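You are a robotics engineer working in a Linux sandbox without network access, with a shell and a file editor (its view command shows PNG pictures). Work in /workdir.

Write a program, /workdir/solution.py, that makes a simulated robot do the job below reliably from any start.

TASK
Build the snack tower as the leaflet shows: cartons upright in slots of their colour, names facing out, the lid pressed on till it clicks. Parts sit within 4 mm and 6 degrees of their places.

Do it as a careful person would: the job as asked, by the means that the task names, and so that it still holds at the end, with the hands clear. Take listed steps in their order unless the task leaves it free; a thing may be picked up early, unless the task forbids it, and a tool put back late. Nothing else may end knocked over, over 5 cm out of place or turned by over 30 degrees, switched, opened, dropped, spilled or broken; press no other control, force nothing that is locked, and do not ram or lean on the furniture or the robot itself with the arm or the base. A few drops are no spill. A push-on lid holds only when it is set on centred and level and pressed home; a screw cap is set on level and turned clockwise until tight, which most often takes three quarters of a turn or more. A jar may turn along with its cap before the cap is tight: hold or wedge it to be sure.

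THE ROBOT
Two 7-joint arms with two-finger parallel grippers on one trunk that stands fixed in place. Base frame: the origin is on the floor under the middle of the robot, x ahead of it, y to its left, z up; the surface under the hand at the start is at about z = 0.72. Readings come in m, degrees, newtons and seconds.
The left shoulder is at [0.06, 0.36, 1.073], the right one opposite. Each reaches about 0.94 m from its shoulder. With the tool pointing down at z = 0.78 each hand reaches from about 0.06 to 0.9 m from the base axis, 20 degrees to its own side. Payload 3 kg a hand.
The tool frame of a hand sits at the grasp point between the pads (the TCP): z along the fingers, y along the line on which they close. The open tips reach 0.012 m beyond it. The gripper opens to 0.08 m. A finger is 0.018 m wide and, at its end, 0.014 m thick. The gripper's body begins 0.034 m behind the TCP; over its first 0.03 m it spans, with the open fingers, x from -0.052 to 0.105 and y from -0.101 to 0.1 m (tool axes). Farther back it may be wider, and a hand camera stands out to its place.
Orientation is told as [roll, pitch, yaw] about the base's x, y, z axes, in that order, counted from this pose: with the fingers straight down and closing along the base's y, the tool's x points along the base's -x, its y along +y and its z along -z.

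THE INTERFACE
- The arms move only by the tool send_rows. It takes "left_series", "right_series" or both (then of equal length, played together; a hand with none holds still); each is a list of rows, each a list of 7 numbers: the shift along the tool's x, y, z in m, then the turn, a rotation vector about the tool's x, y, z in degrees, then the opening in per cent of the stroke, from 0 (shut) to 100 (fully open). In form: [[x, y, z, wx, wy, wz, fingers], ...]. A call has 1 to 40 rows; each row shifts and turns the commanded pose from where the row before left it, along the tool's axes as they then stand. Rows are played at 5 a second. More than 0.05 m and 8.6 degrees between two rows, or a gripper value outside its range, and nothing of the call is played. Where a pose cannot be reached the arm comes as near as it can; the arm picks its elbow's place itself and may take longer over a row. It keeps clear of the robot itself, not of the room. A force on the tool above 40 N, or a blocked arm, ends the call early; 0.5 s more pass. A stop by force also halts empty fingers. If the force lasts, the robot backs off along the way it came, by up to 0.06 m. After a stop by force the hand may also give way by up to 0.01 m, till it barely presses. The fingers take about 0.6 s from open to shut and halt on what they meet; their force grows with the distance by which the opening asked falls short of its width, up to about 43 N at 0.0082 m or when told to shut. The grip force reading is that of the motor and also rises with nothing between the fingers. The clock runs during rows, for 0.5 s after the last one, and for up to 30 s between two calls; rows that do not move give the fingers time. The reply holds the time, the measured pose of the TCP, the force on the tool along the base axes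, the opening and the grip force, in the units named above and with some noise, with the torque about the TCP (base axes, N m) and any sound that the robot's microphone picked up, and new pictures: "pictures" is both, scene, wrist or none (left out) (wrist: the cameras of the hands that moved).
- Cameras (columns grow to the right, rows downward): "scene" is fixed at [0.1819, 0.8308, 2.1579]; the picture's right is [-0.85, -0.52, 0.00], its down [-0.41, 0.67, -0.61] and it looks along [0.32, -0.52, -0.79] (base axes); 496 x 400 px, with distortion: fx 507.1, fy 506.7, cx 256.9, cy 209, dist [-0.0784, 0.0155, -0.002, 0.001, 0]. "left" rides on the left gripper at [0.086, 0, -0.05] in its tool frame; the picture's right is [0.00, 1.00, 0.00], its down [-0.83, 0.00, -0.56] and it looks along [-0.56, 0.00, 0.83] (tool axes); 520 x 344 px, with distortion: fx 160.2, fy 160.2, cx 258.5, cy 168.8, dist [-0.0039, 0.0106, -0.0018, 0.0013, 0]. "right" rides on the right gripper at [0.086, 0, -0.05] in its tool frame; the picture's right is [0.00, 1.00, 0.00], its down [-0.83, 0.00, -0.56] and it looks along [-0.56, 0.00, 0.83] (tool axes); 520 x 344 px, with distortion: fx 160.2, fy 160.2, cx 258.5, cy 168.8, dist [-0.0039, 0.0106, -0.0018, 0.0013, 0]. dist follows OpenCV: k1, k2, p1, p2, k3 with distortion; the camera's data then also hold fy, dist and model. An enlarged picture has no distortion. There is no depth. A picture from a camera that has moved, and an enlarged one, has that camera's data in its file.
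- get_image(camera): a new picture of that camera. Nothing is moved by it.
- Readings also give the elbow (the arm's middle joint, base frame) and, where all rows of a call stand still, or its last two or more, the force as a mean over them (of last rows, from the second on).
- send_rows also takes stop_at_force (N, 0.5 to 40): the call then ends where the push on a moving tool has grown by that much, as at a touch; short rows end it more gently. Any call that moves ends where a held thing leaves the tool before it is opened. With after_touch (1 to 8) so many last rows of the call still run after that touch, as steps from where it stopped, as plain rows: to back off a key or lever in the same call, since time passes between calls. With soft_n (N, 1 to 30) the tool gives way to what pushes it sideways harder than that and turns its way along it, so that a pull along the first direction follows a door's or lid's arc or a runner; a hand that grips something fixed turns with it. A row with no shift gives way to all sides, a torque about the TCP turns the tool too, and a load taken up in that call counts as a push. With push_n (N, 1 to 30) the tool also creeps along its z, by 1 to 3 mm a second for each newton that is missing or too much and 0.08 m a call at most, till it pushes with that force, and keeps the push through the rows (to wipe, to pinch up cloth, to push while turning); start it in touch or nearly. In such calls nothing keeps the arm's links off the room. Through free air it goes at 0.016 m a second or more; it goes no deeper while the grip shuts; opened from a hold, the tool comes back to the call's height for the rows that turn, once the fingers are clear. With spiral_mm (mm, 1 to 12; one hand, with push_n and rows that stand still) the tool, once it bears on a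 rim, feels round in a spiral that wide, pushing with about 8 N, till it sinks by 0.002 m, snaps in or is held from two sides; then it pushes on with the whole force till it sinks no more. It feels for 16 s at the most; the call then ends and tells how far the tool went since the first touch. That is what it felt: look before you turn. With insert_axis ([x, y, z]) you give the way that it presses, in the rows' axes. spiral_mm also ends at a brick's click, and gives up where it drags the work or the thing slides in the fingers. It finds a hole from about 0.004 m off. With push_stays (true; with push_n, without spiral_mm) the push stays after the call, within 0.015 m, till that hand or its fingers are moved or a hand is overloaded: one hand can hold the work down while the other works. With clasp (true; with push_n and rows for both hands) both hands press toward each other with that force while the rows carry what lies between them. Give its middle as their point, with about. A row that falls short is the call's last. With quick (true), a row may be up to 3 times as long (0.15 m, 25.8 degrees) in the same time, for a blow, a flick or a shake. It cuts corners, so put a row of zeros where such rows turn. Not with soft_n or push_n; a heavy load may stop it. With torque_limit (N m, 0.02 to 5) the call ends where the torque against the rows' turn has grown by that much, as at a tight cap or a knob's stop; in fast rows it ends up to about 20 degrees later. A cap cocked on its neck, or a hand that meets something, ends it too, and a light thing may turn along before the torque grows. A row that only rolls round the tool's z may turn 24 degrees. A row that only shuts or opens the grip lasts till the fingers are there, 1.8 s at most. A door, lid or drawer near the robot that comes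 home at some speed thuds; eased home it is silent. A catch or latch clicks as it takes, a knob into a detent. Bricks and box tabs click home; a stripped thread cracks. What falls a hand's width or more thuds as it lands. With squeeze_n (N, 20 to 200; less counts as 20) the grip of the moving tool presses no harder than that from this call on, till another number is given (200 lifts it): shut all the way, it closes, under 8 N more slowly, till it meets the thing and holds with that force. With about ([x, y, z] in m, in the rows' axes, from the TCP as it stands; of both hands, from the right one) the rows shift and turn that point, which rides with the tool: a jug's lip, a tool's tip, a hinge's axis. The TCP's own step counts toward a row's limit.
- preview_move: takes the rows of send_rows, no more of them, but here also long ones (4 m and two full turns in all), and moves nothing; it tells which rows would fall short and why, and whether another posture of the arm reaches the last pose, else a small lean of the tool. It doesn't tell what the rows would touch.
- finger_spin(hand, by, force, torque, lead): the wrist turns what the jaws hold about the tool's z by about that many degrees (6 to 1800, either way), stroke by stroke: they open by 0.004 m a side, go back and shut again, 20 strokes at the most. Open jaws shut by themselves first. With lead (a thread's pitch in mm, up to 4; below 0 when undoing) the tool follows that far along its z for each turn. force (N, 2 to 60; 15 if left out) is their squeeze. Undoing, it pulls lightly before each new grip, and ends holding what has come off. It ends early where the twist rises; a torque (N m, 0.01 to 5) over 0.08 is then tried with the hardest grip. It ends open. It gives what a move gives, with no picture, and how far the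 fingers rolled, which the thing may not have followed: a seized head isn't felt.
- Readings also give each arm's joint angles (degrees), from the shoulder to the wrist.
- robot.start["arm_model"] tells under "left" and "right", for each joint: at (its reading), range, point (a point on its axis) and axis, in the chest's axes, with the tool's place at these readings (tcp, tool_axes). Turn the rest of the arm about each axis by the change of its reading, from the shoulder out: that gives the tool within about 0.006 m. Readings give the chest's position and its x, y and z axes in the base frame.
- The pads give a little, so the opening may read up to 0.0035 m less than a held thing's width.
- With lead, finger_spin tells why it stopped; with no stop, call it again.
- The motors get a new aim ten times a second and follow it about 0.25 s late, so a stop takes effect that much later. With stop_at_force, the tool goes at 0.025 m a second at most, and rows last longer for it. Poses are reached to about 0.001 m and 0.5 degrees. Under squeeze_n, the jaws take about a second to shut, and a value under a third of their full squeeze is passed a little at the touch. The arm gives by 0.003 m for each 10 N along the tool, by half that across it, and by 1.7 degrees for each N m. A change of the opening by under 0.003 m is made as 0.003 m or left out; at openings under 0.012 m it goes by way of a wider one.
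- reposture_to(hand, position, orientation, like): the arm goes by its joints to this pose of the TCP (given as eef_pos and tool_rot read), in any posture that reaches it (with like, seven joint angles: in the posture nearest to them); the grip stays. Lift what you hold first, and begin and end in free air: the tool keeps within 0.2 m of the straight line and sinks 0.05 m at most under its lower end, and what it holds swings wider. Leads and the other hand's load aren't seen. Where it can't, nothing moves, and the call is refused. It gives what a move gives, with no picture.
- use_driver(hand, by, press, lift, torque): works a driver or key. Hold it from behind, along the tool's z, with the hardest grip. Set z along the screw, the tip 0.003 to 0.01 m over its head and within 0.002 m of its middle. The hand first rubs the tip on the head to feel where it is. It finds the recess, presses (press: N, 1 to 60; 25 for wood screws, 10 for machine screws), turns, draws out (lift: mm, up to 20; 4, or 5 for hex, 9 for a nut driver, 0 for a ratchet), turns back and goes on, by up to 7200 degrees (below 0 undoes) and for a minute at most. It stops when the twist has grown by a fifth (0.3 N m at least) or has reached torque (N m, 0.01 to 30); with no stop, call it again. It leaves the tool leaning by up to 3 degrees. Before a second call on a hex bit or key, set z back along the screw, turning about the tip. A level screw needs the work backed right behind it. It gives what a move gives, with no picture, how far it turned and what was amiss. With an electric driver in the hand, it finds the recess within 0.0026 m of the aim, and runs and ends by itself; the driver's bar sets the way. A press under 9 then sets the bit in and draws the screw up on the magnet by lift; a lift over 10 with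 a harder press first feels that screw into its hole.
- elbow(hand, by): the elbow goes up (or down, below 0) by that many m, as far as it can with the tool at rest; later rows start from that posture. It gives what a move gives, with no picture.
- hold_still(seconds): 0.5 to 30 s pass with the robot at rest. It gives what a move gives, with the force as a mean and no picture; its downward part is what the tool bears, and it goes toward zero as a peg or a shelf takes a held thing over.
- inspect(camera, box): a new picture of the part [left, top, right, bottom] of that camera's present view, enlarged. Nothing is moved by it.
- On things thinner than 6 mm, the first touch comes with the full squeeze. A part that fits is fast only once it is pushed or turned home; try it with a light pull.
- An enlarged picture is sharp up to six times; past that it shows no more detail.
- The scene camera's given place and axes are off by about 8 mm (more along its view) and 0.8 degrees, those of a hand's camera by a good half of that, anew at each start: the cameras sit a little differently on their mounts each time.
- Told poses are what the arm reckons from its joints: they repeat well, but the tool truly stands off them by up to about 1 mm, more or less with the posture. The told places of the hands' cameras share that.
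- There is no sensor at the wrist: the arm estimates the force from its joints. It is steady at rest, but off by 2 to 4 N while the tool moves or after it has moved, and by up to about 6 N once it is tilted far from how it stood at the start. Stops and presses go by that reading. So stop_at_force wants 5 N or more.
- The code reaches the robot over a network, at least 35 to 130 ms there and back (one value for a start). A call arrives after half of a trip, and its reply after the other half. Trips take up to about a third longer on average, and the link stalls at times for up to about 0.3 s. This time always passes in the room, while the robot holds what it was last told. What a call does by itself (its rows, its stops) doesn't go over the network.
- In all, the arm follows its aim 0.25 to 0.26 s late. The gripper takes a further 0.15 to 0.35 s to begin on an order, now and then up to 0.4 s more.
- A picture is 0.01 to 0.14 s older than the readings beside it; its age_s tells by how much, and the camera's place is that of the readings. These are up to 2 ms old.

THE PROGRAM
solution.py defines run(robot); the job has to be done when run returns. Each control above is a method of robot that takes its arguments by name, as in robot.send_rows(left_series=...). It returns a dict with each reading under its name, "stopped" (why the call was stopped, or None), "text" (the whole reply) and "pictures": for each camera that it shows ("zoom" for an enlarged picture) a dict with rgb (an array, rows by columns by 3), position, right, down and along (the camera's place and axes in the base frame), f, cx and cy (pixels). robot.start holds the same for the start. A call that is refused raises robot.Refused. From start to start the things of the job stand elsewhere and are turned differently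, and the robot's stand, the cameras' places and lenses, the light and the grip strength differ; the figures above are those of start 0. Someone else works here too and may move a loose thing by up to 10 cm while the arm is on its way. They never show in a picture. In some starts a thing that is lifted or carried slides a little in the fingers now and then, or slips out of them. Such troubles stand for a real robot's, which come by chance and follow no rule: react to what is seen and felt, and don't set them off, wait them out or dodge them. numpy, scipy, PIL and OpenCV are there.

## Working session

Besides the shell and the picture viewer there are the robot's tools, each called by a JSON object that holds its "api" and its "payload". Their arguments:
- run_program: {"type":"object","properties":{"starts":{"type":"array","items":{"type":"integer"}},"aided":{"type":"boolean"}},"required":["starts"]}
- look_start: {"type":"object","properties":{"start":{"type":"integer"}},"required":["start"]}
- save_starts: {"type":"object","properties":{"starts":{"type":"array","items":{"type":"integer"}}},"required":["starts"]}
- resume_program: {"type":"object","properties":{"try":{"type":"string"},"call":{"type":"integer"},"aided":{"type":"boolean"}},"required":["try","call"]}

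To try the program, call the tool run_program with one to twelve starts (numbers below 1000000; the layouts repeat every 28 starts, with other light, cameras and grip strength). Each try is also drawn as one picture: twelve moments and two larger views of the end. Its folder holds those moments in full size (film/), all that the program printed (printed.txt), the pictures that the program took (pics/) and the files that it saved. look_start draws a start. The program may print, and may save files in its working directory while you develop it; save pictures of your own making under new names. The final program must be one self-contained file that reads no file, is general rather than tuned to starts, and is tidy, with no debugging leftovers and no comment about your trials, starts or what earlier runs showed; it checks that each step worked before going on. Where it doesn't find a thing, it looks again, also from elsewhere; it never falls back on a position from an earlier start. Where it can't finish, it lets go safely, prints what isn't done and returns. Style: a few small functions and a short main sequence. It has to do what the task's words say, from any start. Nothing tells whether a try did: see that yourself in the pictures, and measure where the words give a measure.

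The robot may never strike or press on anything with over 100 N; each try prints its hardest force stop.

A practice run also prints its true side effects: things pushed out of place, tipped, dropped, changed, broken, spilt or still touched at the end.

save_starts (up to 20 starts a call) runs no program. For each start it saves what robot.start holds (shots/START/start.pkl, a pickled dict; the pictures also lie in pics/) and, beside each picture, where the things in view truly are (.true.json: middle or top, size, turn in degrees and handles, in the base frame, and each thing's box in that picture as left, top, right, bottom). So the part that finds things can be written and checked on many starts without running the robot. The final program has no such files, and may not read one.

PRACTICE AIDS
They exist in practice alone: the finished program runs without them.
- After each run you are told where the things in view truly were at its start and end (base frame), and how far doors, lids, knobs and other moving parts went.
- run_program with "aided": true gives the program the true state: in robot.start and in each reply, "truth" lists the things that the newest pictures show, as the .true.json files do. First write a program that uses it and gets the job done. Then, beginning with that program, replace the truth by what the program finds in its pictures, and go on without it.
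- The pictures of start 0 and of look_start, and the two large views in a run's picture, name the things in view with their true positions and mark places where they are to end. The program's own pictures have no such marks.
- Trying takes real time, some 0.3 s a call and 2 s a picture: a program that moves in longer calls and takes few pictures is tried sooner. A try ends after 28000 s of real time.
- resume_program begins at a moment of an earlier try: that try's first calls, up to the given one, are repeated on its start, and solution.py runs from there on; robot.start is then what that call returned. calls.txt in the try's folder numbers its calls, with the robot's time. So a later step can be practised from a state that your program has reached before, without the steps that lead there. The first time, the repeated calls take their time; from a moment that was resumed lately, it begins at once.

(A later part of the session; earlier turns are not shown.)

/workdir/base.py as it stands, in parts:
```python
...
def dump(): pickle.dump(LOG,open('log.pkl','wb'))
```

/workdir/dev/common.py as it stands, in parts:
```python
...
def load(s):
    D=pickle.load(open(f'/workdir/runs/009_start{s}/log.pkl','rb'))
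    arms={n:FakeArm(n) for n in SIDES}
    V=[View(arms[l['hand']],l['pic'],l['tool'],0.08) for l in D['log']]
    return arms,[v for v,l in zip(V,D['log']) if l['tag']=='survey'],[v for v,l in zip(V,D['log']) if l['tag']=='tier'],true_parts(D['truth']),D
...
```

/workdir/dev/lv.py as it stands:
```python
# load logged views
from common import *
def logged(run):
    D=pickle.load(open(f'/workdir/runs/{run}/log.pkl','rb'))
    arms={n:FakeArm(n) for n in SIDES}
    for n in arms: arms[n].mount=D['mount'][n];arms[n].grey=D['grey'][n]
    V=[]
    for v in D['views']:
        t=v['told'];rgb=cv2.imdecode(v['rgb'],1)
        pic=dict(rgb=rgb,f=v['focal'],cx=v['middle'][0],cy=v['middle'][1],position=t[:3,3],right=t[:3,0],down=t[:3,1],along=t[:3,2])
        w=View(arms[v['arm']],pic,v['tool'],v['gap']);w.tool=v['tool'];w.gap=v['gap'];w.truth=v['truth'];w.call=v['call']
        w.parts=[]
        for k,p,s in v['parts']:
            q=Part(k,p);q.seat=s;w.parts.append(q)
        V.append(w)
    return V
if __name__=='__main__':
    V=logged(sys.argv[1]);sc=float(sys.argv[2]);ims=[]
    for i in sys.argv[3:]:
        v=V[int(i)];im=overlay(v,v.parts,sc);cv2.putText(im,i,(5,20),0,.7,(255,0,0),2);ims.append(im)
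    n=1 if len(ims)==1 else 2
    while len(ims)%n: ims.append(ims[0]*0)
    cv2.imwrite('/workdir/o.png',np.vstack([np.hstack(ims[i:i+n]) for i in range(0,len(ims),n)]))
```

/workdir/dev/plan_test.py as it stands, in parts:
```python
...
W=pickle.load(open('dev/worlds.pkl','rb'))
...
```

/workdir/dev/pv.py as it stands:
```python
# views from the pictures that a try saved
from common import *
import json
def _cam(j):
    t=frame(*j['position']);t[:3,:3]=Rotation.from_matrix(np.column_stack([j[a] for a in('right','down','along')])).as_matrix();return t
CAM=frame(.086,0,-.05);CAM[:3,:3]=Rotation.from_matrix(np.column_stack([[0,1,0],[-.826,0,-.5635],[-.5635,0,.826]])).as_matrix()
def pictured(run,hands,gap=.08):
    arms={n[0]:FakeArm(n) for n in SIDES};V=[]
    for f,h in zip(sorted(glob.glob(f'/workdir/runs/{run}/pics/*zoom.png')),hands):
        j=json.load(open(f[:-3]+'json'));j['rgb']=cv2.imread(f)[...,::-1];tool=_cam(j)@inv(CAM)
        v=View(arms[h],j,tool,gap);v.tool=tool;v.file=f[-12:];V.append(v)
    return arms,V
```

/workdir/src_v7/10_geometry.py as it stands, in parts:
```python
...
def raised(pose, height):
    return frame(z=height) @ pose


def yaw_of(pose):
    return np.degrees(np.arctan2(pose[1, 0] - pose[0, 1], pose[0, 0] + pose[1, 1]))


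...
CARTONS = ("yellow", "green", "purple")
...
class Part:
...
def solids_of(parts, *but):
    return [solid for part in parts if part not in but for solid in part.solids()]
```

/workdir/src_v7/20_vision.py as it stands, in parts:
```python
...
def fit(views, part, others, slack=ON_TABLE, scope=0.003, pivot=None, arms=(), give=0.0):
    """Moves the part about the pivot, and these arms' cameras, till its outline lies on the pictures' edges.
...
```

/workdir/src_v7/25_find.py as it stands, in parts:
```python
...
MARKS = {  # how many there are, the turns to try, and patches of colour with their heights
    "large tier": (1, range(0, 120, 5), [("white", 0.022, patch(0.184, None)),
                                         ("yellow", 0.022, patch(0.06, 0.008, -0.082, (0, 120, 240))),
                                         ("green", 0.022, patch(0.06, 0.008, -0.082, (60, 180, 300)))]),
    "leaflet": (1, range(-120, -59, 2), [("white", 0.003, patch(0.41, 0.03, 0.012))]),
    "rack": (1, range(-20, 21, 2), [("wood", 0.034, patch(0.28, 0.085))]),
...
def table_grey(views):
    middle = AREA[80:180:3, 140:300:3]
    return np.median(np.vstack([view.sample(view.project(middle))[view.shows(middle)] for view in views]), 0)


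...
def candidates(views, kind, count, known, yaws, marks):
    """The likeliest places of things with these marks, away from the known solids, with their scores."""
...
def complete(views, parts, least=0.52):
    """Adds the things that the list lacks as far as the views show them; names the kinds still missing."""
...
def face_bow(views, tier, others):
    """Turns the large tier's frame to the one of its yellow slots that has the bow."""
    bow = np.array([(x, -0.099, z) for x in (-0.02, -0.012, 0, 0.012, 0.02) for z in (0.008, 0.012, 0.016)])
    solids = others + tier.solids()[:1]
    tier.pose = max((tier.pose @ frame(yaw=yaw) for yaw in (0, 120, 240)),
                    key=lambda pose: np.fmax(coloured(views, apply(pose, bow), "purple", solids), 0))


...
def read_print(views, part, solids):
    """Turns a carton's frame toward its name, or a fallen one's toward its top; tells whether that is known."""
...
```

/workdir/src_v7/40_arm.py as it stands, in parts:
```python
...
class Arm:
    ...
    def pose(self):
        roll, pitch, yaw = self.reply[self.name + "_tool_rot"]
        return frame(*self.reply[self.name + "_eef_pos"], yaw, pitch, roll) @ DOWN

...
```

View /workdir/o.png

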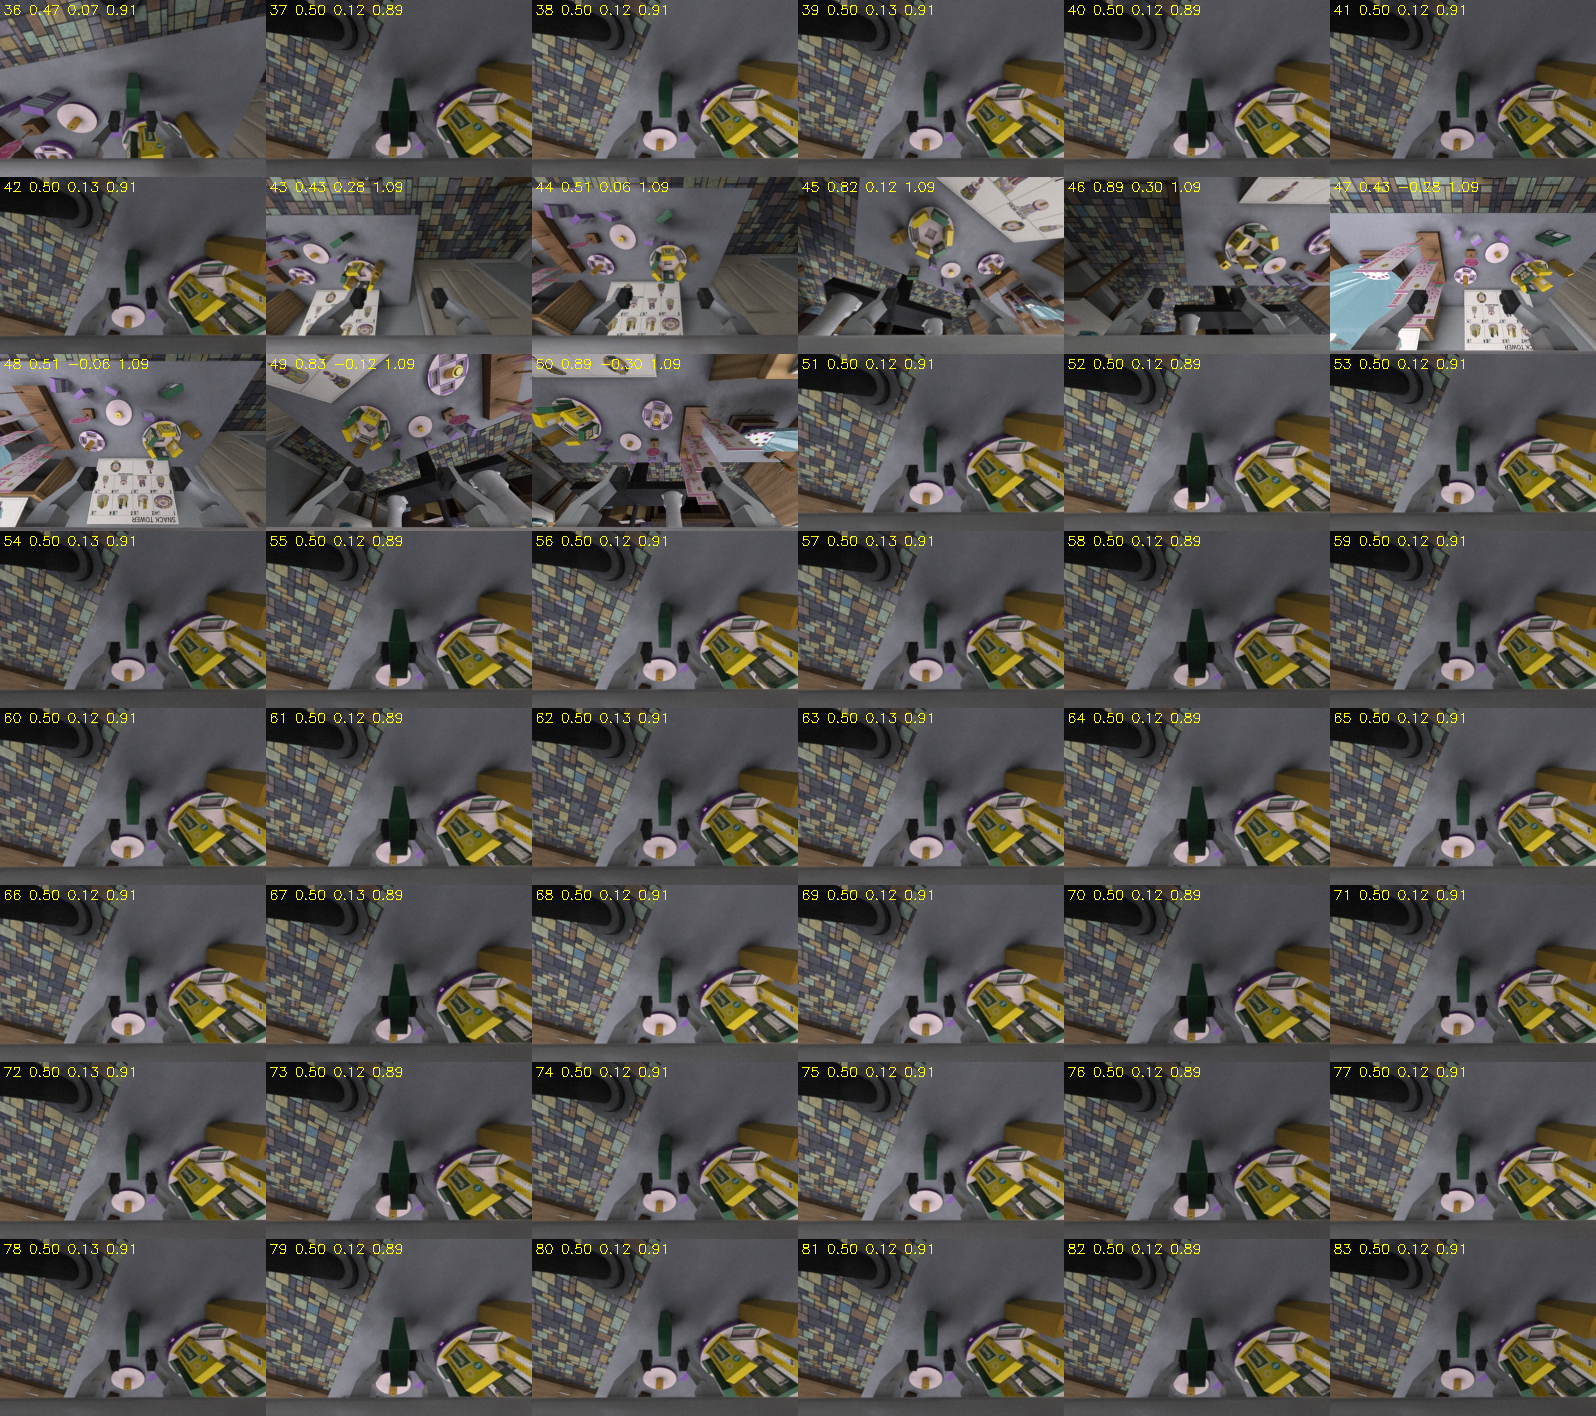

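```bash
cd /workdir && cat src/50_plan.py
```

```text
# ---------------------------------------------------------------- planning

PICK_PLAY, RELEASE_PLAY = 0.011, 0.006  # how much wider than the part the fingers open
FRAIL = 0.045  # across this much a carton may crack at a second squeeze
DETOUR = 5.0  # the cost of setting a part down on the way
ORDER = ["large tier", *STEPS]
TIER_RIM = np.vstack([ring(0.092, 0.01)[::2, 0], [(x, -0.111, 0.01) for x in np.linspace(-0.028, 0.028, 5)]])
Move = namedtuple("Move", "cost part grip end seat", defaults=[None] * 4)
NO_MOVE = Move(np.inf)


def grip_table(rows):
    return np.rec.array([(side, *row) for side in SIDES.values() for row in rows],
                        [("side", int), ("hold", float, (4, 4)), ("width", float), ("cost", float)])


@cache
def grips(kind):
    """Ways to hold a standing part squarely: the arm's side, the tool's pose in the part's frame, ..."""
    height, widths, most = GRIPS[kind]
    return grip_table([(frame(z=height, yaw=turn, pitch=tilt) @ DOWN, width, (tilt / 22) ** 2)
                       for turn, width in widths.items() for tilt in range(-most, most + 1, 10)])


@cache
def skew_grips(kind):
    """Ways to take a box by its corners: good for lifting it out of a tight place, not for putting it in."""
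    width, depth, _, _ = SHAPES[kind][0]
    rows = [(frame(x=shift, z=GRIPS[kind][0], yaw=turn + skew, pitch=tilt) @ DOWN,
             abs(frame(yaw=turn + skew)[:2, 1]) @ [width, depth],
             2 + (tilt / 35) ** 2 + (skew / 20) ** 2 + 60 * abs(shift))
            for turn, skew, tilt in product(range(0, 360, 90), range(-30, 31, 5), range(-55, 56, 5))
            for shift in ((0,) if turn % 180 or width == depth else (-0.01, 0, 0.01))]
    return grip_table([row for row in rows if kind not in CARTONS or row[1] < FRAIL or np.isclose(row[1], width)])


@cache
def lying_grips(kind):
    """Ways to take a fallen box: from above or leaning over one end, with the fingertips clear of the table."""
    width, depth, _, height = SHAPES[kind][0]
    leans = [*product([height - 0.012], range(35, 106, 10)), *product([height / 2], range(70, 111, 10)),
             *product([0.012], range(75, 146, 10))]
    return grip_table([(frame(z=along, yaw=turn) @ frame(x=side * out, pitch=side * tilt) @ DOWN, between,
                        2 * (along < height - 0.012) + 60 * out)
                       for turn, (between, across) in zip(range(0, 360, 90), [(depth, width), (width, depth)] * 2)
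                       for out in {max(0.0165 - across / 2, 0), max(0.0165 - across / 2, across / 2 - 0.008)}
                       for side in (-1, 1) for along, tilt in leans])


@cache
def stick_grips():
    """Ways to pinch the fallen topper's stick just under the card, with a corner of the fingertips."""
    leans = [*product([0.041], [0.009], range(35, 91, 5)), *product([0.032], [-0.009], range(95, 146, 5))]
    return grip_table([(frame(z=along, yaw=turn, pitch=side * tilt) @ frame(x=side * corner, z=0.012) @ DOWN, 0.0044, 0)
                       for turn, side, (along, corner, tilt) in product((90, 270), (-1, 1), leans)])


def grips_for(part, skew=False):
    if part.fallen():
        return stick_grips() if part.kind == "topper" else lying_grips(part.kind)
    return (skew_grips if skew else grips)(part.kind)


def best_move(part, ends, solids, seat=None, extra=0, skew=False):
    """The cheapest way to bring the part to one of the end poses."""
    ways = grips_for(part, skew)
    take = efforts(ways, [part.pose], PICK_PLAY, solids)[0]
    best = np.argsort(take)[:max(np.isfinite(take).sum(), 1)][:16 if skew else 120]
    costs = take[best] + efforts(ways[best], ends, RELEASE_PLAY, solids) + np.reshape(extra, (-1, 1))
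    end, way = np.unravel_index(costs.argmin(), costs.shape)
    return Move(costs.min(), part, ways[best[way]], ends[end], seat)


def cheapest(moves):
    return min(moves, key=lambda move: move.cost, default=NO_MOVE)


def alike(kind, pose):
    """The poses in which a part fills a seat equally well."""
    count = SYMMETRY.get(kind, 1)
    return [pose @ frame(yaw=360 * i / count) for i in range(count)]


def tower(base):
    """The parts of the finished tower on a large tier at this pose."""
    parts = [Part("large tier", base)]
    for kind, (holder, seats, _) in STEPS.items():
        under = next(part for part in parts if part.kind == holder)
        parts += [Part(kind, under.pose @ seat) for seat in seats]
    return parts


class Scene:
    """What stands where, and the moves that lead from there to the tower."""

    def __init__(self, parts):
        self.parts = parts
        self.ground = cv2.convexHull(np.float32([part.pose[:2, 3] for part in parts if part.kind in ORDER]))

    def solids(self, *but):
        return solids_of(self.parts, *but) + [(frame(), (4, 4, 0, TABLE - 0.002))]

    def one(self, kind):
        return next(part for part in self.parts if part.kind == kind)

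    def loose(self, kinds=STEPS):
        return [part for part in self.parts if part.kind in kinds and part.seat is None]

    def fallen(self):
        return [part for part in self.loose(BOXES) if part.fallen()]

    def built(self):
        return [part for part in self.parts if part.seat is not None or part.kind == "large tier"]

    def shift(self, part, pose):
        """Notes a part's new pose; the parts of the tower go together."""
        change = pose @ inv(part.pose)
        for moved in self.built() if part in self.built() else [part]:
            moved.pose = change @ moved.pose

    def open_seats(self, kind):
        holder, seats, _ = STEPS[kind]
        taken = [part.seat for part in self.parts if part.kind == kind]
        return {i: self.one(holder).pose @ seat for i, seat in enumerate(seats) if i not in taken}

    def outlook(self, kind, base, *but):
        """The solids as they will stand when this kind's time comes, and each grip's cost at each of its seats."""
        earlier, plan = ORDER[:ORDER.index(kind)], tower(base)
        solids = (self.solids(*but, *[part for part in self.parts if part.kind in [*earlier, kind]])
                  + solids_of(part for part in plan if part.kind in earlier))
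        seats = [part for part in plan if part.kind == kind]
        return solids, np.array([efforts(grips(kind), alike(kind, seat.pose), RELEASE_PLAY,
                                         solids + solids_of(seats, seat)).min(0) for seat in seats])

    def onward(self, kind, poses, base):
        """For each pose of a loose part, the cost of going from there into each seat when its time comes."""
        solids, give = self.outlook(kind, base)
        return (efforts(grips(kind), poses, PICK_PLAY, solids)[:, None] + give).min(-1)

    def free_places(self, part, keep_clear, radius):
        """A few poses among the parts on the table with room for this one and the fingers."""
        cells = AREA[::5, ::5].reshape(-1, 3)
        cells = cells[[cv2.pointPolygonTest(self.ground, tuple(cell[:2]), True) > -0.01 for cell in cells]]
        room = distance(cells + 0.015 * UP, solids_of(self.parts, part) + keep_clear) - radius
        worth = np.minimum(room, 0.05) - 0.05 * np.linalg.norm(cells - part.pose[:3, 3], axis=1)
        spots = []
        for i in np.argsort(-worth):
            if room[i] > 0.012 and len(spots) < 12 and all(np.linalg.norm(cells[i] - s) > 0.05 for s in spots):
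                spots.append(cells[i])
        return [frame(*spot, yaw) for spot in spots for yaw in range(0, 360, 120 if part.kind in ROUND else 30)]

    def aside(self, part, seat=None, base=None, keep_clear=()):
        """The move to a free place from which the part can later go into the seat, or into any."""
        base = self.one("large tier").pose if base is None else base
        ends = self.free_places(part, [(base, (0.24, None, 0, 1)), *keep_clear], SHAPES[part.kind][0][0] / 2)
        if not ends or part.kind == "topper" or part.fallen() and not part.read:
            return NO_MOVE
        later = np.minimum(self.onward(part.kind, ends, base), 2 * DETOUR)
        later = later.mean(1) / 2 if seat is None else later[:, seat]
        return cheapest(best_move(part, ends, self.solids(part), None, later, skew)
                        for skew in {False, part.kind in BOXES})

    def turn_round(self, part, goals=None):
        """The move that lays a fallen part down where it is easier to stand up, on the table or at these goals."""
        places = self.free_places(part, [], 0.045 if part.kind in BOXES else CARD)
        ways, solids = grips_for(part), self.solids(part)
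        ends = [laid(part.kind, place, turn + flip, top) for place in places
                for turn, _, top in rests(part.kind) for flip in (0, 180)]
        if not ends:
            return NO_MOVE
        ways = ways[ways.cost < 1]
        later = efforts(ways, ends, PICK_PLAY, solids) + efforts(ways, goals or places, PICK_PLAY, solids).min(0)
        return best_move(part, ends, solids, None, later.min(1))

    def unblock(self, part):
        """The move that sets a neighbour aside, for that grip of the part which is easiest to free."""
        near = [other for other in self.loose(ORDER[:-1])
                if other is not part and apart(other.pose, part.pose)[0] < 0.25]
        costs = np.array([efforts(grips_for(part), [part.pose], PICK_PLAY, self.solids(part, *near) + extra)[0]
                          for extra in [[], *map(Part.solids, near)]])
        guilty = costs[1:] > costs[0] + 3
        room = [(upright(part.pose @ frame(z=0.04), TABLE), (0.24, None, 0, 1))]
        moves = [self.aside(other, keep_clear=room) if hinders.any() else NO_MOVE
                 for other, hinders in zip(near, guilty)]
        prices = DETOUR + np.minimum([move.cost for move in moves], 6 * DETOUR)
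        way = np.where(guilty.any(0), costs[0] + prices @ guilty, np.inf).argmin()
        move = cheapest(move for move, hinders in zip(moves, guilty[:, way]) if hinders)
        return move._replace(cost=move.cost + DETOUR)

    def stand_up(self, part):
        """The move to make now for a fallen box."""
        move, turn = self.aside(part), self.turn_round(part)
        move = cheapest([move, turn._replace(cost=turn.cost + DETOUR / 2)])
        return move if move.cost < 3 * DETOUR else cheapest([move, self.unblock(part)])

    def next_move(self, kind):
        """The move to make now for this step: into a seat if it can be, else one that prepares it."""
        parts, seats = self.loose([kind]), self.open_seats(kind)
        extra = (0, 3) if kind == "topper" and not parts[0].fallen() else 0  # best keep its front toward the robot
        direct = {(part, i): best_move(part, alike(kind, seat), self.solids(part), i, extra)
                  for part in parts for i, seat in seats.items()}
        pairs = min((list(zip(order, seats)) for order in permutations(parts)),
                    key=lambda pairs: sum(min(direct[pair].cost, DETOUR + 2) for pair in pairs))
        move = cheapest(direct[pair] for pair in pairs)
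        if move.cost > DETOUR:
            detour = cheapest(self.turn_round(part, alike(kind, seats[i])) if part.fallen() else self.aside(part, i)
                              for part, i in pairs)
            if detour.cost > DETOUR:
                detour = cheapest([detour, *map(self.unblock, parts)])
            move = move if move.cost < detour.cost + DETOUR / 2 else detour
        return move

    def rescue(self, kind):
        """The move for a part of a later step that the growing tower would shut in, if there is one."""
        base = self.one("large tier").pose
        for part in self.loose(ORDER[ORDER.index(kind) + 1:]):
            if apart(part.pose, base)[0] < 0.22:
                now, later = [efforts(grips(part.kind), [part.pose], PICK_PLAY, solids).min()
                              for solids in (self.solids(part), self.outlook(part.kind, base, *self.loose())[0])]
                if later > max(now + 1, DETOUR - 1) and (move := self.aside(part)).cost < 2 * DETOUR:
                    return move
        return None

    def hardship(self, base, bound=np.inf):
        """The cost of the hardest seat of a tower on a large tier at this pose."""
        worst = 0
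        for kind in ("green", "purple", "topper", "yellow", "column"):
            solids, give = self.outlook(kind, base, *self.loose())
            if kind == "topper":
                give = (give + efforts(grips(kind), [self.one(kind).pose], PICK_PLAY, solids)) / 2
            worst = max(worst, 2 * give.min(1).max())
            if worst >= bound:
                break
        return worst

    def tier_move(self):
        """The slide of the large tier that brings all seats in reach, if one is needed, and what is in its way."""
        tier = self.one("large tier")
        best, in_way, options = Move(self.hardship(tier.pose)), [], []
        for x, y, turn in product(np.arange(-6, 1) * 0.015, np.arange(-2, 3) * 0.02, range(-60, 61, 20)):
            cost = 2.5 + np.hypot(x, y) / 0.05 + abs(turn) / 60
            if cost < best.cost:
                path = np.array([frame(t * x, t * y) @ tier.pose @ frame(yaw=t * turn) for t in (0.35, 0.7, 1)])
                hit = [part for part in self.parts if part is not tier and apart(part.pose, path[-1])[0] < 0.36
                       and distance(apply(path, TIER_RIM), part.solids()).min() < 0.006]
                if all(part.kind in ORDER[:-1] for part in hit):
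                    options.append((cost + 2 * len(hit), path[-1], hit))
        for cost, end, hit in sorted(options, key=lambda option: option[0]):
            if cost + 0.5 < best.cost and (cost := cost + self.hardship(end, best.cost - cost)) < best.cost:
                move = best_move(tier, [end], self.solids(tier, *hit))
                if cost + move.cost / 2 < best.cost:
                    best, in_way = move._replace(cost=cost + move.cost / 2), hit
        return best, in_way
```

```bash
cd /workdir && ls dev shots | head -120; cat dev/common.py; for f in dev/t_plan*.py dev/t_sim*.py; do [ -f $f ] && echo "#### $f" && cat $f; done; cat src/30_reach.py
```

```text
dev:
art.pkl
collect.py
common.py
crop.py
drop_test.py
ed.py
faces.pkl
faces2.pkl
fallen_data.py
fallen_found.pkl
gaps.py
geo.py
grip_test.py
hand.py
last.py
lg.sh
lv.py
mkdrop.py
mkworlds.py
mounts.pkl
plan_test.py
prints.pkl
pv.py
retries.py
sheet.py
showsurvey.py
slips.py
t_15.py
t_19.py
t_art.py
t_art2.py
t_art3.py
t_cal.py
t_cal2.py
t_cal3.py
t_cam.py
t_cam2.py
t_col.py
t_det.py
t_f27.py
t_face.py
t_face2.py
t_fail.py
t_fallen.py
t_fallen2.py
t_fallen3.py
t_fallen4.py
t_foot.py
t_ftop.py
t_hand.py
t_inhand.py
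t_inhand2.py
t_inhand3.py
t_leaf.py
t_leaf2.py
t_list.py
t_ltop.py
t_map.py
t_miss.py
t_mount.py
t_perturb.py
t_pink.py
t_plan.py
t_print0.py
t_print1.py
t_print2.py
t_print3.py
t_rack.py
t_rival.py
t_rough.py
t_share.py
t_share2.py
t_standup.py
t_survey.py
t_top.py
t_tp.py
t_weak.py
t_x.py
topper_test.py
trace.py
worlds.pkl

shots:
0
1
10
11
12
13
2
3
4
5
6
7
8
9
import pickle,glob,sys,time
for f in sorted(glob.glob('/workdir/src/[1-5]*.py')): exec(compile(open(f).read(),f,'exec'))
KIND={'large':'large tier','yellow':'yellow','green':'green','gold':'column','small':'small tier','purple':'purple','round':'lid','pink':'topper'}
STARTS=[1,2,3,5,6,7,8,9,10,11,12,13]
class FakeArm:
    def __init__(s,n): s.name=n;s.mount=np.eye(4);s.side=SIDES[n];s.grey=np.ones(3)
def true_parts(T):
    P=[]
    for t in T:
        k=KIND.get(t['name'].split()[0])
        if not k: continue
        p=frame(*t['centre'][:2],t['centre'][2]-t['size'][2]/2 if t['centre'][2]>0.775 else TABLE,t['yaw'])
        if k=='large tier': p=p@frame(y=0.009)
        P.append(Part(k,p))
    return P
def load(s):
    D=pickle.load(open(f'/workdir/runs/009_start{s}/log.pkl','rb'))
    arms={n:FakeArm(n) for n in SIDES}
    V=[View(arms[l['hand']],l['pic'],l['tool'],0.08) for l in D['log']]
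    return arms,[v for v,l in zip(V,D['log']) if l['tag']=='survey'],[v for v,l in zip(V,D['log']) if l['tag']=='tier'],true_parts(D['truth']),D
def overlay(view,parts,scale=2,others=None):
    im=cv2.resize(view.rgb[...,::-1].astype(np.uint8),None,fx=scale,fy=scale,interpolation=cv2.INTER_CUBIC)
    for p in parts:
        if p.kind=='leaflet': continue
        S=apply(p.pose,outline(p,(inv(p.pose)@view.camera())[:3,3])[0][:,0])
        S=S[view.shows(S,solids_of(parts) if others is None else others+p.solids())]
        for u in view.project(S): cv2.circle(im,tuple(np.round((u+.5)*scale-.5).astype(int)),1,(0,0,255),-1)
    return im
COL={'yellow':(0,200,255),'green':(0,140,0),'purple':(200,60,160),'column':(0,120,180),'topper':(150,100,255),'rack':(0,0,255)}
def draw(parts,scale=620,label=''):
    im=np.full((int(.62*scale),int(.92*scale),3),255,np.uint8)
    for p in parts:
        for pose,(w,d,b,t) in p.solids():
            X=np.array([(i*w/2,j*d/2,z) for i in(1,-1) for j in(1,-1) for z in(b,t)]) if d else ring(w/2,t)[:,0]
            X=apply(pose,X);U=cv2.convexHull(np.int32(np.c_[(.37-X[:,1])*scale,(1.05-X[:,0])*scale]))
            cv2.polylines(im,[U],True,COL.get(p.kind,(90,90,90)),2 if p.seat is None else 1)
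    cv2.putText(im,label,(5,20),0,.6,(0,0,0),1);cv2.rectangle(im,(0,0),im.shape[1::-1],(0,0,0),2)
    return im
#### dev/t_plan.py
from lv import *
V=logged(sys.argv[1]);v=V[int(sys.argv[2])]
sc=Scene(v.parts)
for p in sc.parts: print(p.kind,p.seat,p.pose[:3,3].round(3),round(yaw_of(p.pose)))
base=sc.one('large tier').pose
kind=sys.argv[3]
solids,give=sc.outlook(kind,base)
print(give.min(1))
for p in sc.parts:
    if p.seat is None and p.kind!='large tier':
        print(p.kind,sc.outlook(kind,base,p)[1].min(1))
# ---------------------------------------------------------------- reach and clearance

SIDES = {"left": 1, "right": -1}
UPPER_ARM, FOREARM, WRIST_OFFSET, HAND_LENGTH = 0.3266, 0.3928, 0.088, 0.207
LONGEST = 0.713  # from shoulder to wrist with the elbow still a little bent
FOREARM_RADII = 0.055, 0.055, 0.08, 0.07, 0.07
HAND = np.array([  # balls that fill the hand: x, y, z, radius
    *product((-0.006, 0.006), np.linspace(-0.088, 0.088, 14), [-0.0475], [0.0135]),
    *product([0], np.linspace(-0.083, 0.083, 10), (-0.07, -0.096), [0.021]),
    *product([0], (-0.03, 0, 0.03), [-0.092], [0.031]),
    *product([-0.039], (-0.004, 0.004), (-0.056, -0.07), [0.014]),
    *product((0.088, 0.098), [0], (-0.06, -0.069), [0.0135]),
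    *[(x, 0, 0.44 * x - 0.105, 0.009) for x in (0.04, 0.052, 0.064, 0.076)],
    *[(0.03 * np.cos(a), 0.03 * np.sin(a), -0.124, 0.016) for a in np.arange(8) * np.pi / 4],
    *product([0], [0], (-0.15, -0.18, -0.21, -0.25), [0.047]),
    *product([0], (0.05, 0.07), [-0.133], [0.023]), *product([0], (-0.06, -0.08), [-0.12], [0.011])])
FINGERS = np.array([(x, side * y, z, r) for x in (-0.003, 0.003) for side in (-1, 1) for y, z, r in (
    (0.007, 0.005, 0.007), (0.009, -0.004, 0.0085), (0.014, -0.015, 0.0095), (0.018, -0.026, 0.0095))])


def hand_balls(opening):
    spread = np.r_[np.zeros(len(HAND)), np.sign(FINGERS[:, 1]) / 2][:, None] * [0, 1, 0, 0]
    return np.vstack([HAND, FINGERS]) + np.multiply.outer(opening, spread)


def posture(side, poses):
    """For tool poses, with the elbow up: wrist, elbow, spare reach, spare joint travel, last joint."""
    side = np.asarray(side)[..., None]
    shoulder = [0.06, 0, 1.073] + side * [0, 0.36, 0]
    axis = poses[..., :3, 2]
    knuckle = poses[..., :3, 3] - HAND_LENGTH * axis
    forearm = unit(knuckle - shoulder)
    for _ in range(6):
        offset = unit(forearm - dot(forearm, axis) * axis)
        wrist = knuckle - WRIST_OFFSET * offset
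        span = np.linalg.norm(wrist - shoulder, axis=-1, keepdims=True)
        out = (wrist - shoulder) / span
        over = unit(UP - dot(UP, out) * out)
        along = (span ** 2 + UPPER_ARM ** 2 - FOREARM ** 2) / (2 * span)
        rise = np.sqrt(np.maximum(UPPER_ARM ** 2 - along ** 2, 0.002))
        slope = np.arctan2(rise, span - along) + np.radians(12.1)
        forearm = np.cos(slope) * out - np.sin(slope) * over
    roll = np.degrees(np.arccos(np.clip(dot(unit(np.cross(axis, forearm)), np.cross(over, -out)), -1, 1)))
    bend = np.degrees(np.arccos(np.clip(dot(forearm, axis), -1, 1)))
    spin = np.degrees(np.arctan2(-side * dot(offset, poses[..., :3, 1]), -dot(offset, poses[..., :3, 0])))
    spin = wrap(spin + 45)
    travel = np.minimum.reduce([100 - roll, bend, 164 - abs(spin)])
    return wrist, shoulder + along * out + rise * over, LONGEST - span[..., 0], travel[..., 0], spin[..., 0]


def clearance(side, poses, balls, solids, enough=0.03):
    """Least gap between the solids and the forearm or the balls that ride with the tool."""
    wrist, elbow = posture(side, poses)[:2]
    across = 0.045 * unit(np.cross(poses[:, :3, 2], elbow - wrist))
    forearm = [wrist + across, wrist - across] + [wrist + t * (elbow - wrist) for t in (0.2, 0.4, 0.6)]
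    centres = np.concatenate([apply(poses, balls[..., :3]), np.stack(forearm, 1)], 1)
    radii = np.broadcast_to(np.r_[balls.reshape(-1, *balls.shape[-2:])[0, :, 3], FOREARM_RADII], centres.shape[:2])
    x, y, z = np.ascontiguousarray(np.moveaxis(centres, -1, 0), np.float32)
    reach = np.float32(radii + enough)
    lowest, gaps = z - reach, np.full(radii.shape, enough)
    for pose, (width, depth, bottom, top) in solids:
        spread = np.hypot(width, depth or 0) / 2
        slant = np.hypot(*pose[:2, 2])
        near = lowest < pose[2, 3] + top + slant * spread
        near &= (x - pose[0, 3]) ** 2 + (y - pose[1, 3]) ** 2 < (reach + spread + slant * top) ** 2
        if near.any():
            gap = distance(centres[near], [(pose, (width, depth, bottom, top))]) - radii[near]
            gaps[near] = np.minimum(gaps[near], gap)
    return gaps.min(1)


def strain(side, poses):
    """Cost of poses near the end of the reach or of a joint, across the body or far tilted; infinite if beyond."""
    wrist, _, reach, travel, _ = posture(side, poses)
    cost = sum(np.maximum(excess, 0) for excess in (1 - reach / 0.01, 2 - travel / 20, -3 * side * wrist[..., 1],
                                                    11 + 20 * poses[..., 2, 2]))
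    return np.where((reach < 0) | (travel < 15), np.inf, cost)


def efforts(grips, places, play, solids):
    """For each place of a part and each grip, the cost of coming straight down to it, or infinity."""
    poses = np.array(places)[:, None] @ grips.hold
    sides, widths = [np.broadcast_to(values, poses.shape[:2]) for values in (grips.side, grips.width)]
    cost = np.maximum(strain(sides, poses), strain(sides, raised(poses, 0.09))) + grips.cost / 2
    gap = np.where(np.isfinite(cost), 0.014, 0)
    for height in (0, 0.025, 0.06):
        free = gap > 0.0015
        if free.any():
            balls = hand_balls(widths[free] + play)
            gap[free] = np.minimum(gap[free], clearance(sides[free], raised(poses[free], height), balls, solids, 0.014))
    return cost + np.where(gap > 0.0015, 4 * (1 - gap / 0.014) ** 2, np.inf)
```

```bash
cd /workdir && cat dev/mkworlds.py; cat dev/plan_test.py; cat dev/t_perturb.py | head -40; python3 -c "
import pickle;W=pickle.load(open('/workdir/dev/worlds.pkl','rb'));print(type(W),len(W),list(W)[:40] if isinstance(W,dict) else W[0])"; ls runs | tr '\n' ' '
```

```text
exec(open('/workdir/dev/common.py').read())
M=pickle.load(open('dev/mounts.pkl','rb'));W=pickle.load(open('dev/worlds.pkl','rb'))
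for s in STARTS:
    arms,S,C,P,D=load(s)
    for n in arms: arms[n].mount=M[s][n]
    r=Part('rack',dict(W[s])['rack']);sh=fit(S+C,r,solids_of(P),scope=.005);t=dict(W[s])['topper']
    print(s,round(sh,2),((r.pose-t)[:2,3]*1000).round(1),round(yaw_of(r.pose),1))
    W[s]=[(k,r.pose if k=='rack' else p) for k,p in W[s] if k!='stand']+[('stand',frame(*t[:2,3],TABLE))]
pickle.dump(W,open('dev/worlds.pkl','wb'))
exec(open('/workdir/dev/common.py').read())
W=pickle.load(open('dev/worlds.pkl','rb'))
def say(m):
    t=np.degrees(np.arccos(-m.grip.hold[2,2]));sk=wrap(yaw_of(m.grip.hold@DOWN),90) if m.part.kind in CARTONS else 0
    return '%s%s%s:%s%.0f%s/%.1f'%(m.part.kind[0],'>' if m.seat is not None else '-ASIDE',m.seat if m.seat is not None else '','l' if m.grip.side>0 else 'r',t,'s%.0f'%sk if abs(sk)>3 else '',m.cost)
def sim(parts):
    t=time.time();sc=Scene(parts);o=[];tier=sc.one('large tier')
    m,hit=sc.tier_move()
    o.append('x%.3f y%.3f yaw%.0f now %.1f'%(*tier.pose[:2,3],yaw_of(tier.pose),sc.hardship(tier.pose)))
    if m.part:
        o.append('DRAG %s %.0f c%.1f then %.1f'%(((m.end-tier.pose)[:2,3]*1000).round(),wrap(yaw_of(m.end)-yaw_of(tier.pose)),m.cost,sc.hardship(m.end)))
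        for p in hit:
            a=sc.aside(p,None,m.end,keep_clear=tier.solids())
            if a.cost==np.inf: o.append('FAIL hit');break
            p.pose=a.end;o.append(say(a))
        tier.pose=m.end
    o.append('(%.0fs)'%(time.time()-t))
    for k in STEPS:
        for n in range(12):
            if not sc.open_seats(k): break
            m=sc.rescue(k)
            if m: o.append('RESCUE')
            m=m or sc.next_move(k)
            if m.cost==np.inf: return o+['FAIL',k]
            m.part.pose,m.part.seat=m.end if m.seat is None or k=='topper' else sc.open_seats(k)[m.seat],m.seat
            if m.seat is None or m.cost>2.5 or k=='topper': o.append(say(m)+(' flip%d'%abs(wrap(yaw_of(m.end)-yaw_of(tier.pose)))) * (k=='topper'))
        else: return o+['FAIL LOOP',k]
    return o+['(%.0fs)'%(time.time()-t)]
if __name__=='__main__':
  for s in map(int,sys.argv[1:]):
    print(s,*sim([Part(k,p) for k,p in W[s]]),flush=True)
exec(open('/workdir/dev/plan_test.py').read().split("def sim(")[0])
def shove(sc,rng):
    for _ in range(50):
        L=sc.loose(ORDER[1:-1])
        if not L: return ''
        p=L[rng.integers(len(L))];a=rng.uniform(0,6.283);d=rng.uniform(.05,.1)
        q=frame(d*np.cos(a),d*np.sin(a))@p.pose@frame(yaw=rng.uniform(-20,20))
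        rim=apply(q,outline(Part(p.kind,q))[0][:,0])
        if distance(rim,solids_of(sc.parts,p)).min()>.006 and cv2.pointPolygonTest(sc.ground,tuple(q[:2,3]),True)>-.05:
            p.pose=q;return 'SHOVE %s (%.3f %.3f)'%(p.kind,*q[:2,3])
    return ''
def sim(parts,seed):
    rng=np.random.default_rng(seed);sc=Scene(parts);o=[];tier=sc.one('large tier');when=set(rng.integers(0,11,3));n=0
    m,hit=sc.tier_move()
    if m.part:
        for p in hit: p.pose=sc.aside(p,None,m.end,keep_clear=tier.solids()).end
        tier.pose=m.end
    for k in STEPS:
        for _ in range(12):
            if not sc.open_seats(k): break
            if n in when: o.append(shove(sc,rng))
            n+=1
            m=sc.rescue(k) or sc.next_move(k)
            if m.cost==np.inf or _==11: pickle.dump([(p.kind,p.pose,p.seat) for p in sc.parts],open('/tmp/fail%d.pkl'%seed,'wb'));return o+['FAIL',k]
            m.part.pose,m.part.seat=m.end if m.seat is None or k=='topper' else sc.open_seats(k)[m.seat],m.seat
            if m.seat is None or m.cost>4: o.append(say(m))
    return o
for seed in range(int(sys.argv[1]),int(sys.argv[2])):
    s=STARTS[seed%12];print(seed,s,*sim([Part(k,p) for k,p in W[s]],seed),flush=True)
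<class 'dict'> 12 [1, 2, 3, 5, 6, 7, 8, 9, 10, 11, 12, 13]
002_start0 003_start0 004_start0 005_start0 006_start4 007_start1 008_start4 009_start1 009_start10 009_start11 009_start12 009_start13 009_start2 009_start3 009_start5 009_start6 009_start7 009_start8 009_start9 010_start8 011_start12 012_start12 013_start12 014_start12 015_start12 016_start1 016_start2 016_start3 016_start5 016_start6 016_start7 017_start1 018_start1 019_start1 020_start3 021_start29 021_start35 022_start0 022_start10 022_start12 022_start3 023_start10 024_start10 025_start28 025_start30 025_start31 025_start32 025_start33 025_start34 025_start36 025_start37 025_start38 025_start39 025_start40 025_start41 026_start56 026_start59 027_start56 028_start56 029_start56 030_start57 030_start58 030_start61 030_start62 030_start63 030_start66 031_start57 031_start58 031_start61 031_start63 032_start56 032_start59 032_start64 032_start67 033_start84 033_start85 033_start86 033_start87 033_start88 033_start89 033_start90 033_start91 033_start92 033_start93 033_start94 033_start95 034_start115 034_start84 034_start87 034_start88 035_start14 035_start15 035_start16 035_start17 035_start18 035_start19 035_start20 036_start14 036_start15 036_start19 037_start42 037_start43 037_start44 037_start45 037_start47 037_start48 038_start21 038_start22 038_start23 038_start24 038_start25 038_start26 038_start27 039_start44 040_start44 041_start44 042_start44 043_start42 044_start140 044_start141 044_start142 044_start143 044_start144 044_start145 044_start146 044_start147 044_start148 044_start149 044_start150 044_start151 045_start151 046_start156 046_start157 046_start158 046_start159 046_start160 046_start161 046_start162 046_start163 046_start164 046_start165 046_start166 046_start167 
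```

```bash
cd /workdir && cat dev/t_survey.py; sed -n 100,163p src/10_geometry.py
```

```text
from lv import *
from pv import pictured
SURE=.68
def test(r,W,truth):
    arms=list({id(v.arm):v.arm for v in W}.values())
    for a in arms: a.mount=np.eye(4)
    for i,(tier,s) in enumerate(candidates(W,'large tier',5,[],*MARKS['large tier'][1:])):
        fit(W,tier,[],scope=.012,arms=arms)
        if fit(W,tier,[],scope=.008,arms=arms)>.5: break
        for a in arms: a.mount=np.eye(4)
    parts=[tier];m1=complete(W,parts,SURE);m=m1 and complete(W,parts);o=[]
    for p in parts[1:]:
        if p.kind in STEPS and truth:
            d=min([np.linalg.norm(t.pose[:2,3]-p.pose[:2,3]) for t in truth if t.kind==p.kind]+[1])
            if d>.004: o.append('OFF %s %.3f'%(p.kind,d))
    sh=[(match(W,copy(p),solids_of(parts,p)),p.kind) for p in parts if p.kind!='leaflet']
    d={p.kind:p for p in parts}
    print(r,i,'lenient',m1,'missing',m,*o,'worst %.2f %s'%min(sh),'leaf-rack',(d['leaflet'].pose-d['rack'].pose)[:2,3].round(2) if 'rack' in d and 'leaflet' in d else '',flush=True)
for r in sys.argv[1:]:
    if glob.glob(f'/workdir/runs/{r}/log.pkl'):
        V=logged(r);test(r,V[:8],true_parts(V[5].truth) if V[5].truth else None)
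    else:
        arms,V=pictured(r,'llllrrrr');arms['l'].grey=table_grey(V[:4]);arms['r'].grey=table_grey(V[4:8]);test(r,V,None)
ROUND = ("small tier", "lid")
CARD = 0.078  # how far the middle of the topper's card is from the tip of its stick
SHAPES = {  # solids as width, depth (None: round), bottom, top
    "large tier": [(0.184, None, 0, 0.022)],
    "yellow": [(0.052, 0.020, 0, 0.088)],
    "green": [(0.052, 0.020, 0, 0.088)],
    "column": [(0.036, 0.036, 0, 0.090), (0.022, 0.022, 0.090, 0.103)],
    "small tier": [(0.124, None, 0, 0.022), (0.026, None, 0.022, 0.078), (0.015, None, 0.078, 0.085)],
    "purple": [(0.038, 0.016, 0, 0.070)],
    "lid": [(0.108, None, 0, 0.012), (0.024, None, 0.012, 0.036)],
    "topper": [(0.0044, None, 0, 0.050)],
    "stand": [(0.04, 0.04, 0, 0.03)],
    "rack": [(0.28, 0.085, 0, 0.034)],
    "leaflet": [],
}
OFF_CENTRE = {
    "large tier": [(frame(y=-0.1), (0.058, 0.022, 0, 0.022))],
    "rack": [(frame(0.06 * i - 0.004, 0.0225 if i % 2 else -0.0225), shape) for i in range(-2, 3)
             for shape in ((0.008, 0.008, 0, 0.1), (0.007, 0.068, 0.098, 0.254))],
    "topper": [(frame(z=CARD, roll=90), (0.062, None, -0.001, 0.001))],
    "leaflet": [(frame(roll=-36), (0.43, 0.012, 0, 0.335))],
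}
LARGE_SLOTS = [frame(yaw=yaw) @ frame(y=-0.065, z=0.006) for yaw in range(0, 360, 60)]
SMALL_SLOTS = [frame(yaw=yaw) @ frame(y=-0.039, z=0.006) for yaw in range(0, 360, 90)]
STEPS = {  # in the leaflet's order: what holds the part, its seats there, how deep it goes in
    "yellow": ("large tier", LARGE_SLOTS[0::2], 0.016),
    "green": ("large tier", LARGE_SLOTS[1::2], 0.016),
    "column": ("large tier", [frame(z=0.006)], 0.016),
    "small tier": ("column", [frame(z=0.090)], 0.013),
    "purple": ("small tier", SMALL_SLOTS, 0.016),
    "lid": ("small tier", [frame(z=0.078)], 0.007),
    "topper": ("lid", [frame(z=0.0115)], 0.0245),
}
SYMMETRY = {"column": 4, "small tier": 4, "lid": 8, "topper": 2}
GRIPS = {  # height of the grip, width between the pads for each turn of the hand, greatest tilt
    "large tier": (0.023, dict.fromkeys(range(0, 360, 90), 0.0), 20),  # shut fingers in its socket
    "yellow": (0.076, {0: 0.020, 90: 0.052, 180: 0.020, 270: 0.052}, 40),
    "green": (0.076, {0: 0.020, 90: 0.052, 180: 0.020, 270: 0.052}, 40),
    "column": (0.079, dict.fromkeys(range(0, 360, 90), 0.036), 40),
    "small tier": (0.062, dict.fromkeys(range(0, 360, 15), 0.026), 30),
    "purple": (0.059, {0: 0.016, 90: 0.038, 180: 0.016, 270: 0.038}, 40),
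    "lid": (0.029, dict.fromkeys(range(0, 360, 15), 0.024), 30),
    "topper": (0.090, {0: 0.002, 180: 0.002}, 40),
}


class Part:
    def __init__(self, kind, pose):
        self.kind, self.pose = kind, pose
        self.seat = None  # the number of its seat once it is in the tower
        self.read = kind not in CARTONS  # whether its print has told which way round it is

    def fallen(self):
        return self.pose[2, 2] < 0.9

    def solids(self):
        return [(self.pose, shape) for shape in SHAPES[self.kind]] + [
            (self.pose @ pose, shape) for pose, shape in OFF_CENTRE.get(self.kind, [])]


def solids_of(parts, *but):
    return [solid for part in parts if part not in but for solid in part.solids()]
```

```bash
cd /workdir/dev && cat > mkworlds28.py <<'E'
from lv import *
from pv import pictured
SURE=.68
out={}
for r in sys.argv[2:]:
    if glob.glob(f'/workdir/runs/{r}/log.pkl'): V=logged(r)[:8]
    else:
        arms,V=pictured(r,'llllrrrr');arms['l'].grey=table_grey(V[:4]);arms['r'].grey=table_grey(V[4:8])
    arms=list({id(v.arm):v.arm for v in V}.values())
    for a in arms: a.mount=np.eye(4)
    for tier,s in candidates(V,'large tier',5,[],*MARKS['large tier'][1:]):
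        fit(V,tier,[],scope=.012,arms=arms)
        if fit(V,tier,[],scope=.008,arms=arms)>.5: break
        for a in arms: a.mount=np.eye(4)
    parts=[tier];m=complete(V,parts,SURE) and complete(V,parts)
    face_bow(V,tier,solids_of(parts,tier))
    top=[p for p in parts if p.kind=='topper'][0];parts.append(Part('stand',raised(top.pose,-.006)))
    for p in parts:
        if p.kind in CARTONS: read_print(V,p,solids_of(parts))
    n=int(r.split('start')[1])%28;out[n]=[(p.kind,p.pose) for p in parts]
    print(r,n,m,len(parts),tier.pose[:2,3].round(3),round(yaw_of(tier.pose)),flush=True)
pickle.dump(out,open(sys.argv[1],'wb'))
E
export OMP_NUM_THREADS=1
python3 mkworlds28.py /tmp/wa.pkl $(cd ../runs; ls -d 044_start* 036_start14) > /tmp/wa.txt 2>&1 &
python3 mkworlds28.py /tmp/wb.pkl $(cd ../runs; ls -d 046_start* 036_start15) > /tmp/wb.txt 2>&1; wait; cat /tmp/wa.txt /tmp/wb.txt
python3 -c "
import pickle
W={**pickle.load(open('worlds.pkl','rb')),**pickle.load(open('/tmp/wa.pkl','rb')),**pickle.load(open('/tmp/wb.pkl','rb'))};print(sorted(W));pickle.dump(W,open('worlds28.pkl','wb'))"
```

```text
036_start14 14 [] 18 [ 0.763 -0.106] -91
044_start140 0 [] 18 [ 0.805 -0.07 ] -90
044_start141 1 [] 18 [ 0.804 -0.019] -90
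044_start142 2 [] 18 [0.755 0.08 ] -90
044_start143 3 [] 18 [ 0.756 -0.097] -3
044_start144 4 [] 18 [ 0.718 -0.035] -92
044_start145 5 [] 18 [ 0.705 -0.019] -90
044_start146 6 [] 18 [ 0.767 -0.003] 90
044_start147 7 [] 18 [ 0.705 -0.069] -90
044_start148 8 [] 18 [ 0.805 -0.102] -92
044_start149 9 [] 18 [0.806 0.031] -90
044_start150 10 [] 18 [ 0.753 -0.07 ] -9
044_start151 11 [] 18 [0.754 0.029] -90
036_start15 15 [] 18 [ 0.805 -0.07 ] -90
046_start156 16 [] 18 [0.705 0.03 ] -90
046_start157 17 [] 18 [ 0.74  -0.118] -91
046_start158 18 [] 18 [0.806 0.03 ] -90
046_start159 19 [] 18 [ 0.759 -0.134] -93
046_start160 20 [] 18 [ 0.705 -0.07 ] -90
046_start161 21 [] 18 [ 0.804 -0.07 ] -90
046_start162 22 [] 18 [0.705 0.03 ] -90
046_start163 23 [] 18 [0.804 0.05 ] -90
046_start164 24 [] 18 [0.74  0.056] -88
046_start165 25 [] 18 [0.684 0.039] -86
046_start166 26 [] 18 [0.776 0.039] -88
046_start167 27 [] 18 [ 0.817 -0.109] -94
[0, 1, 2, 3, 4, 5, 6, 7, 8, 9, 10, 11, 12, 13, 14, 15, 16, 17, 18, 19, 20, 21, 22, 23, 24, 25, 26, 27]
```

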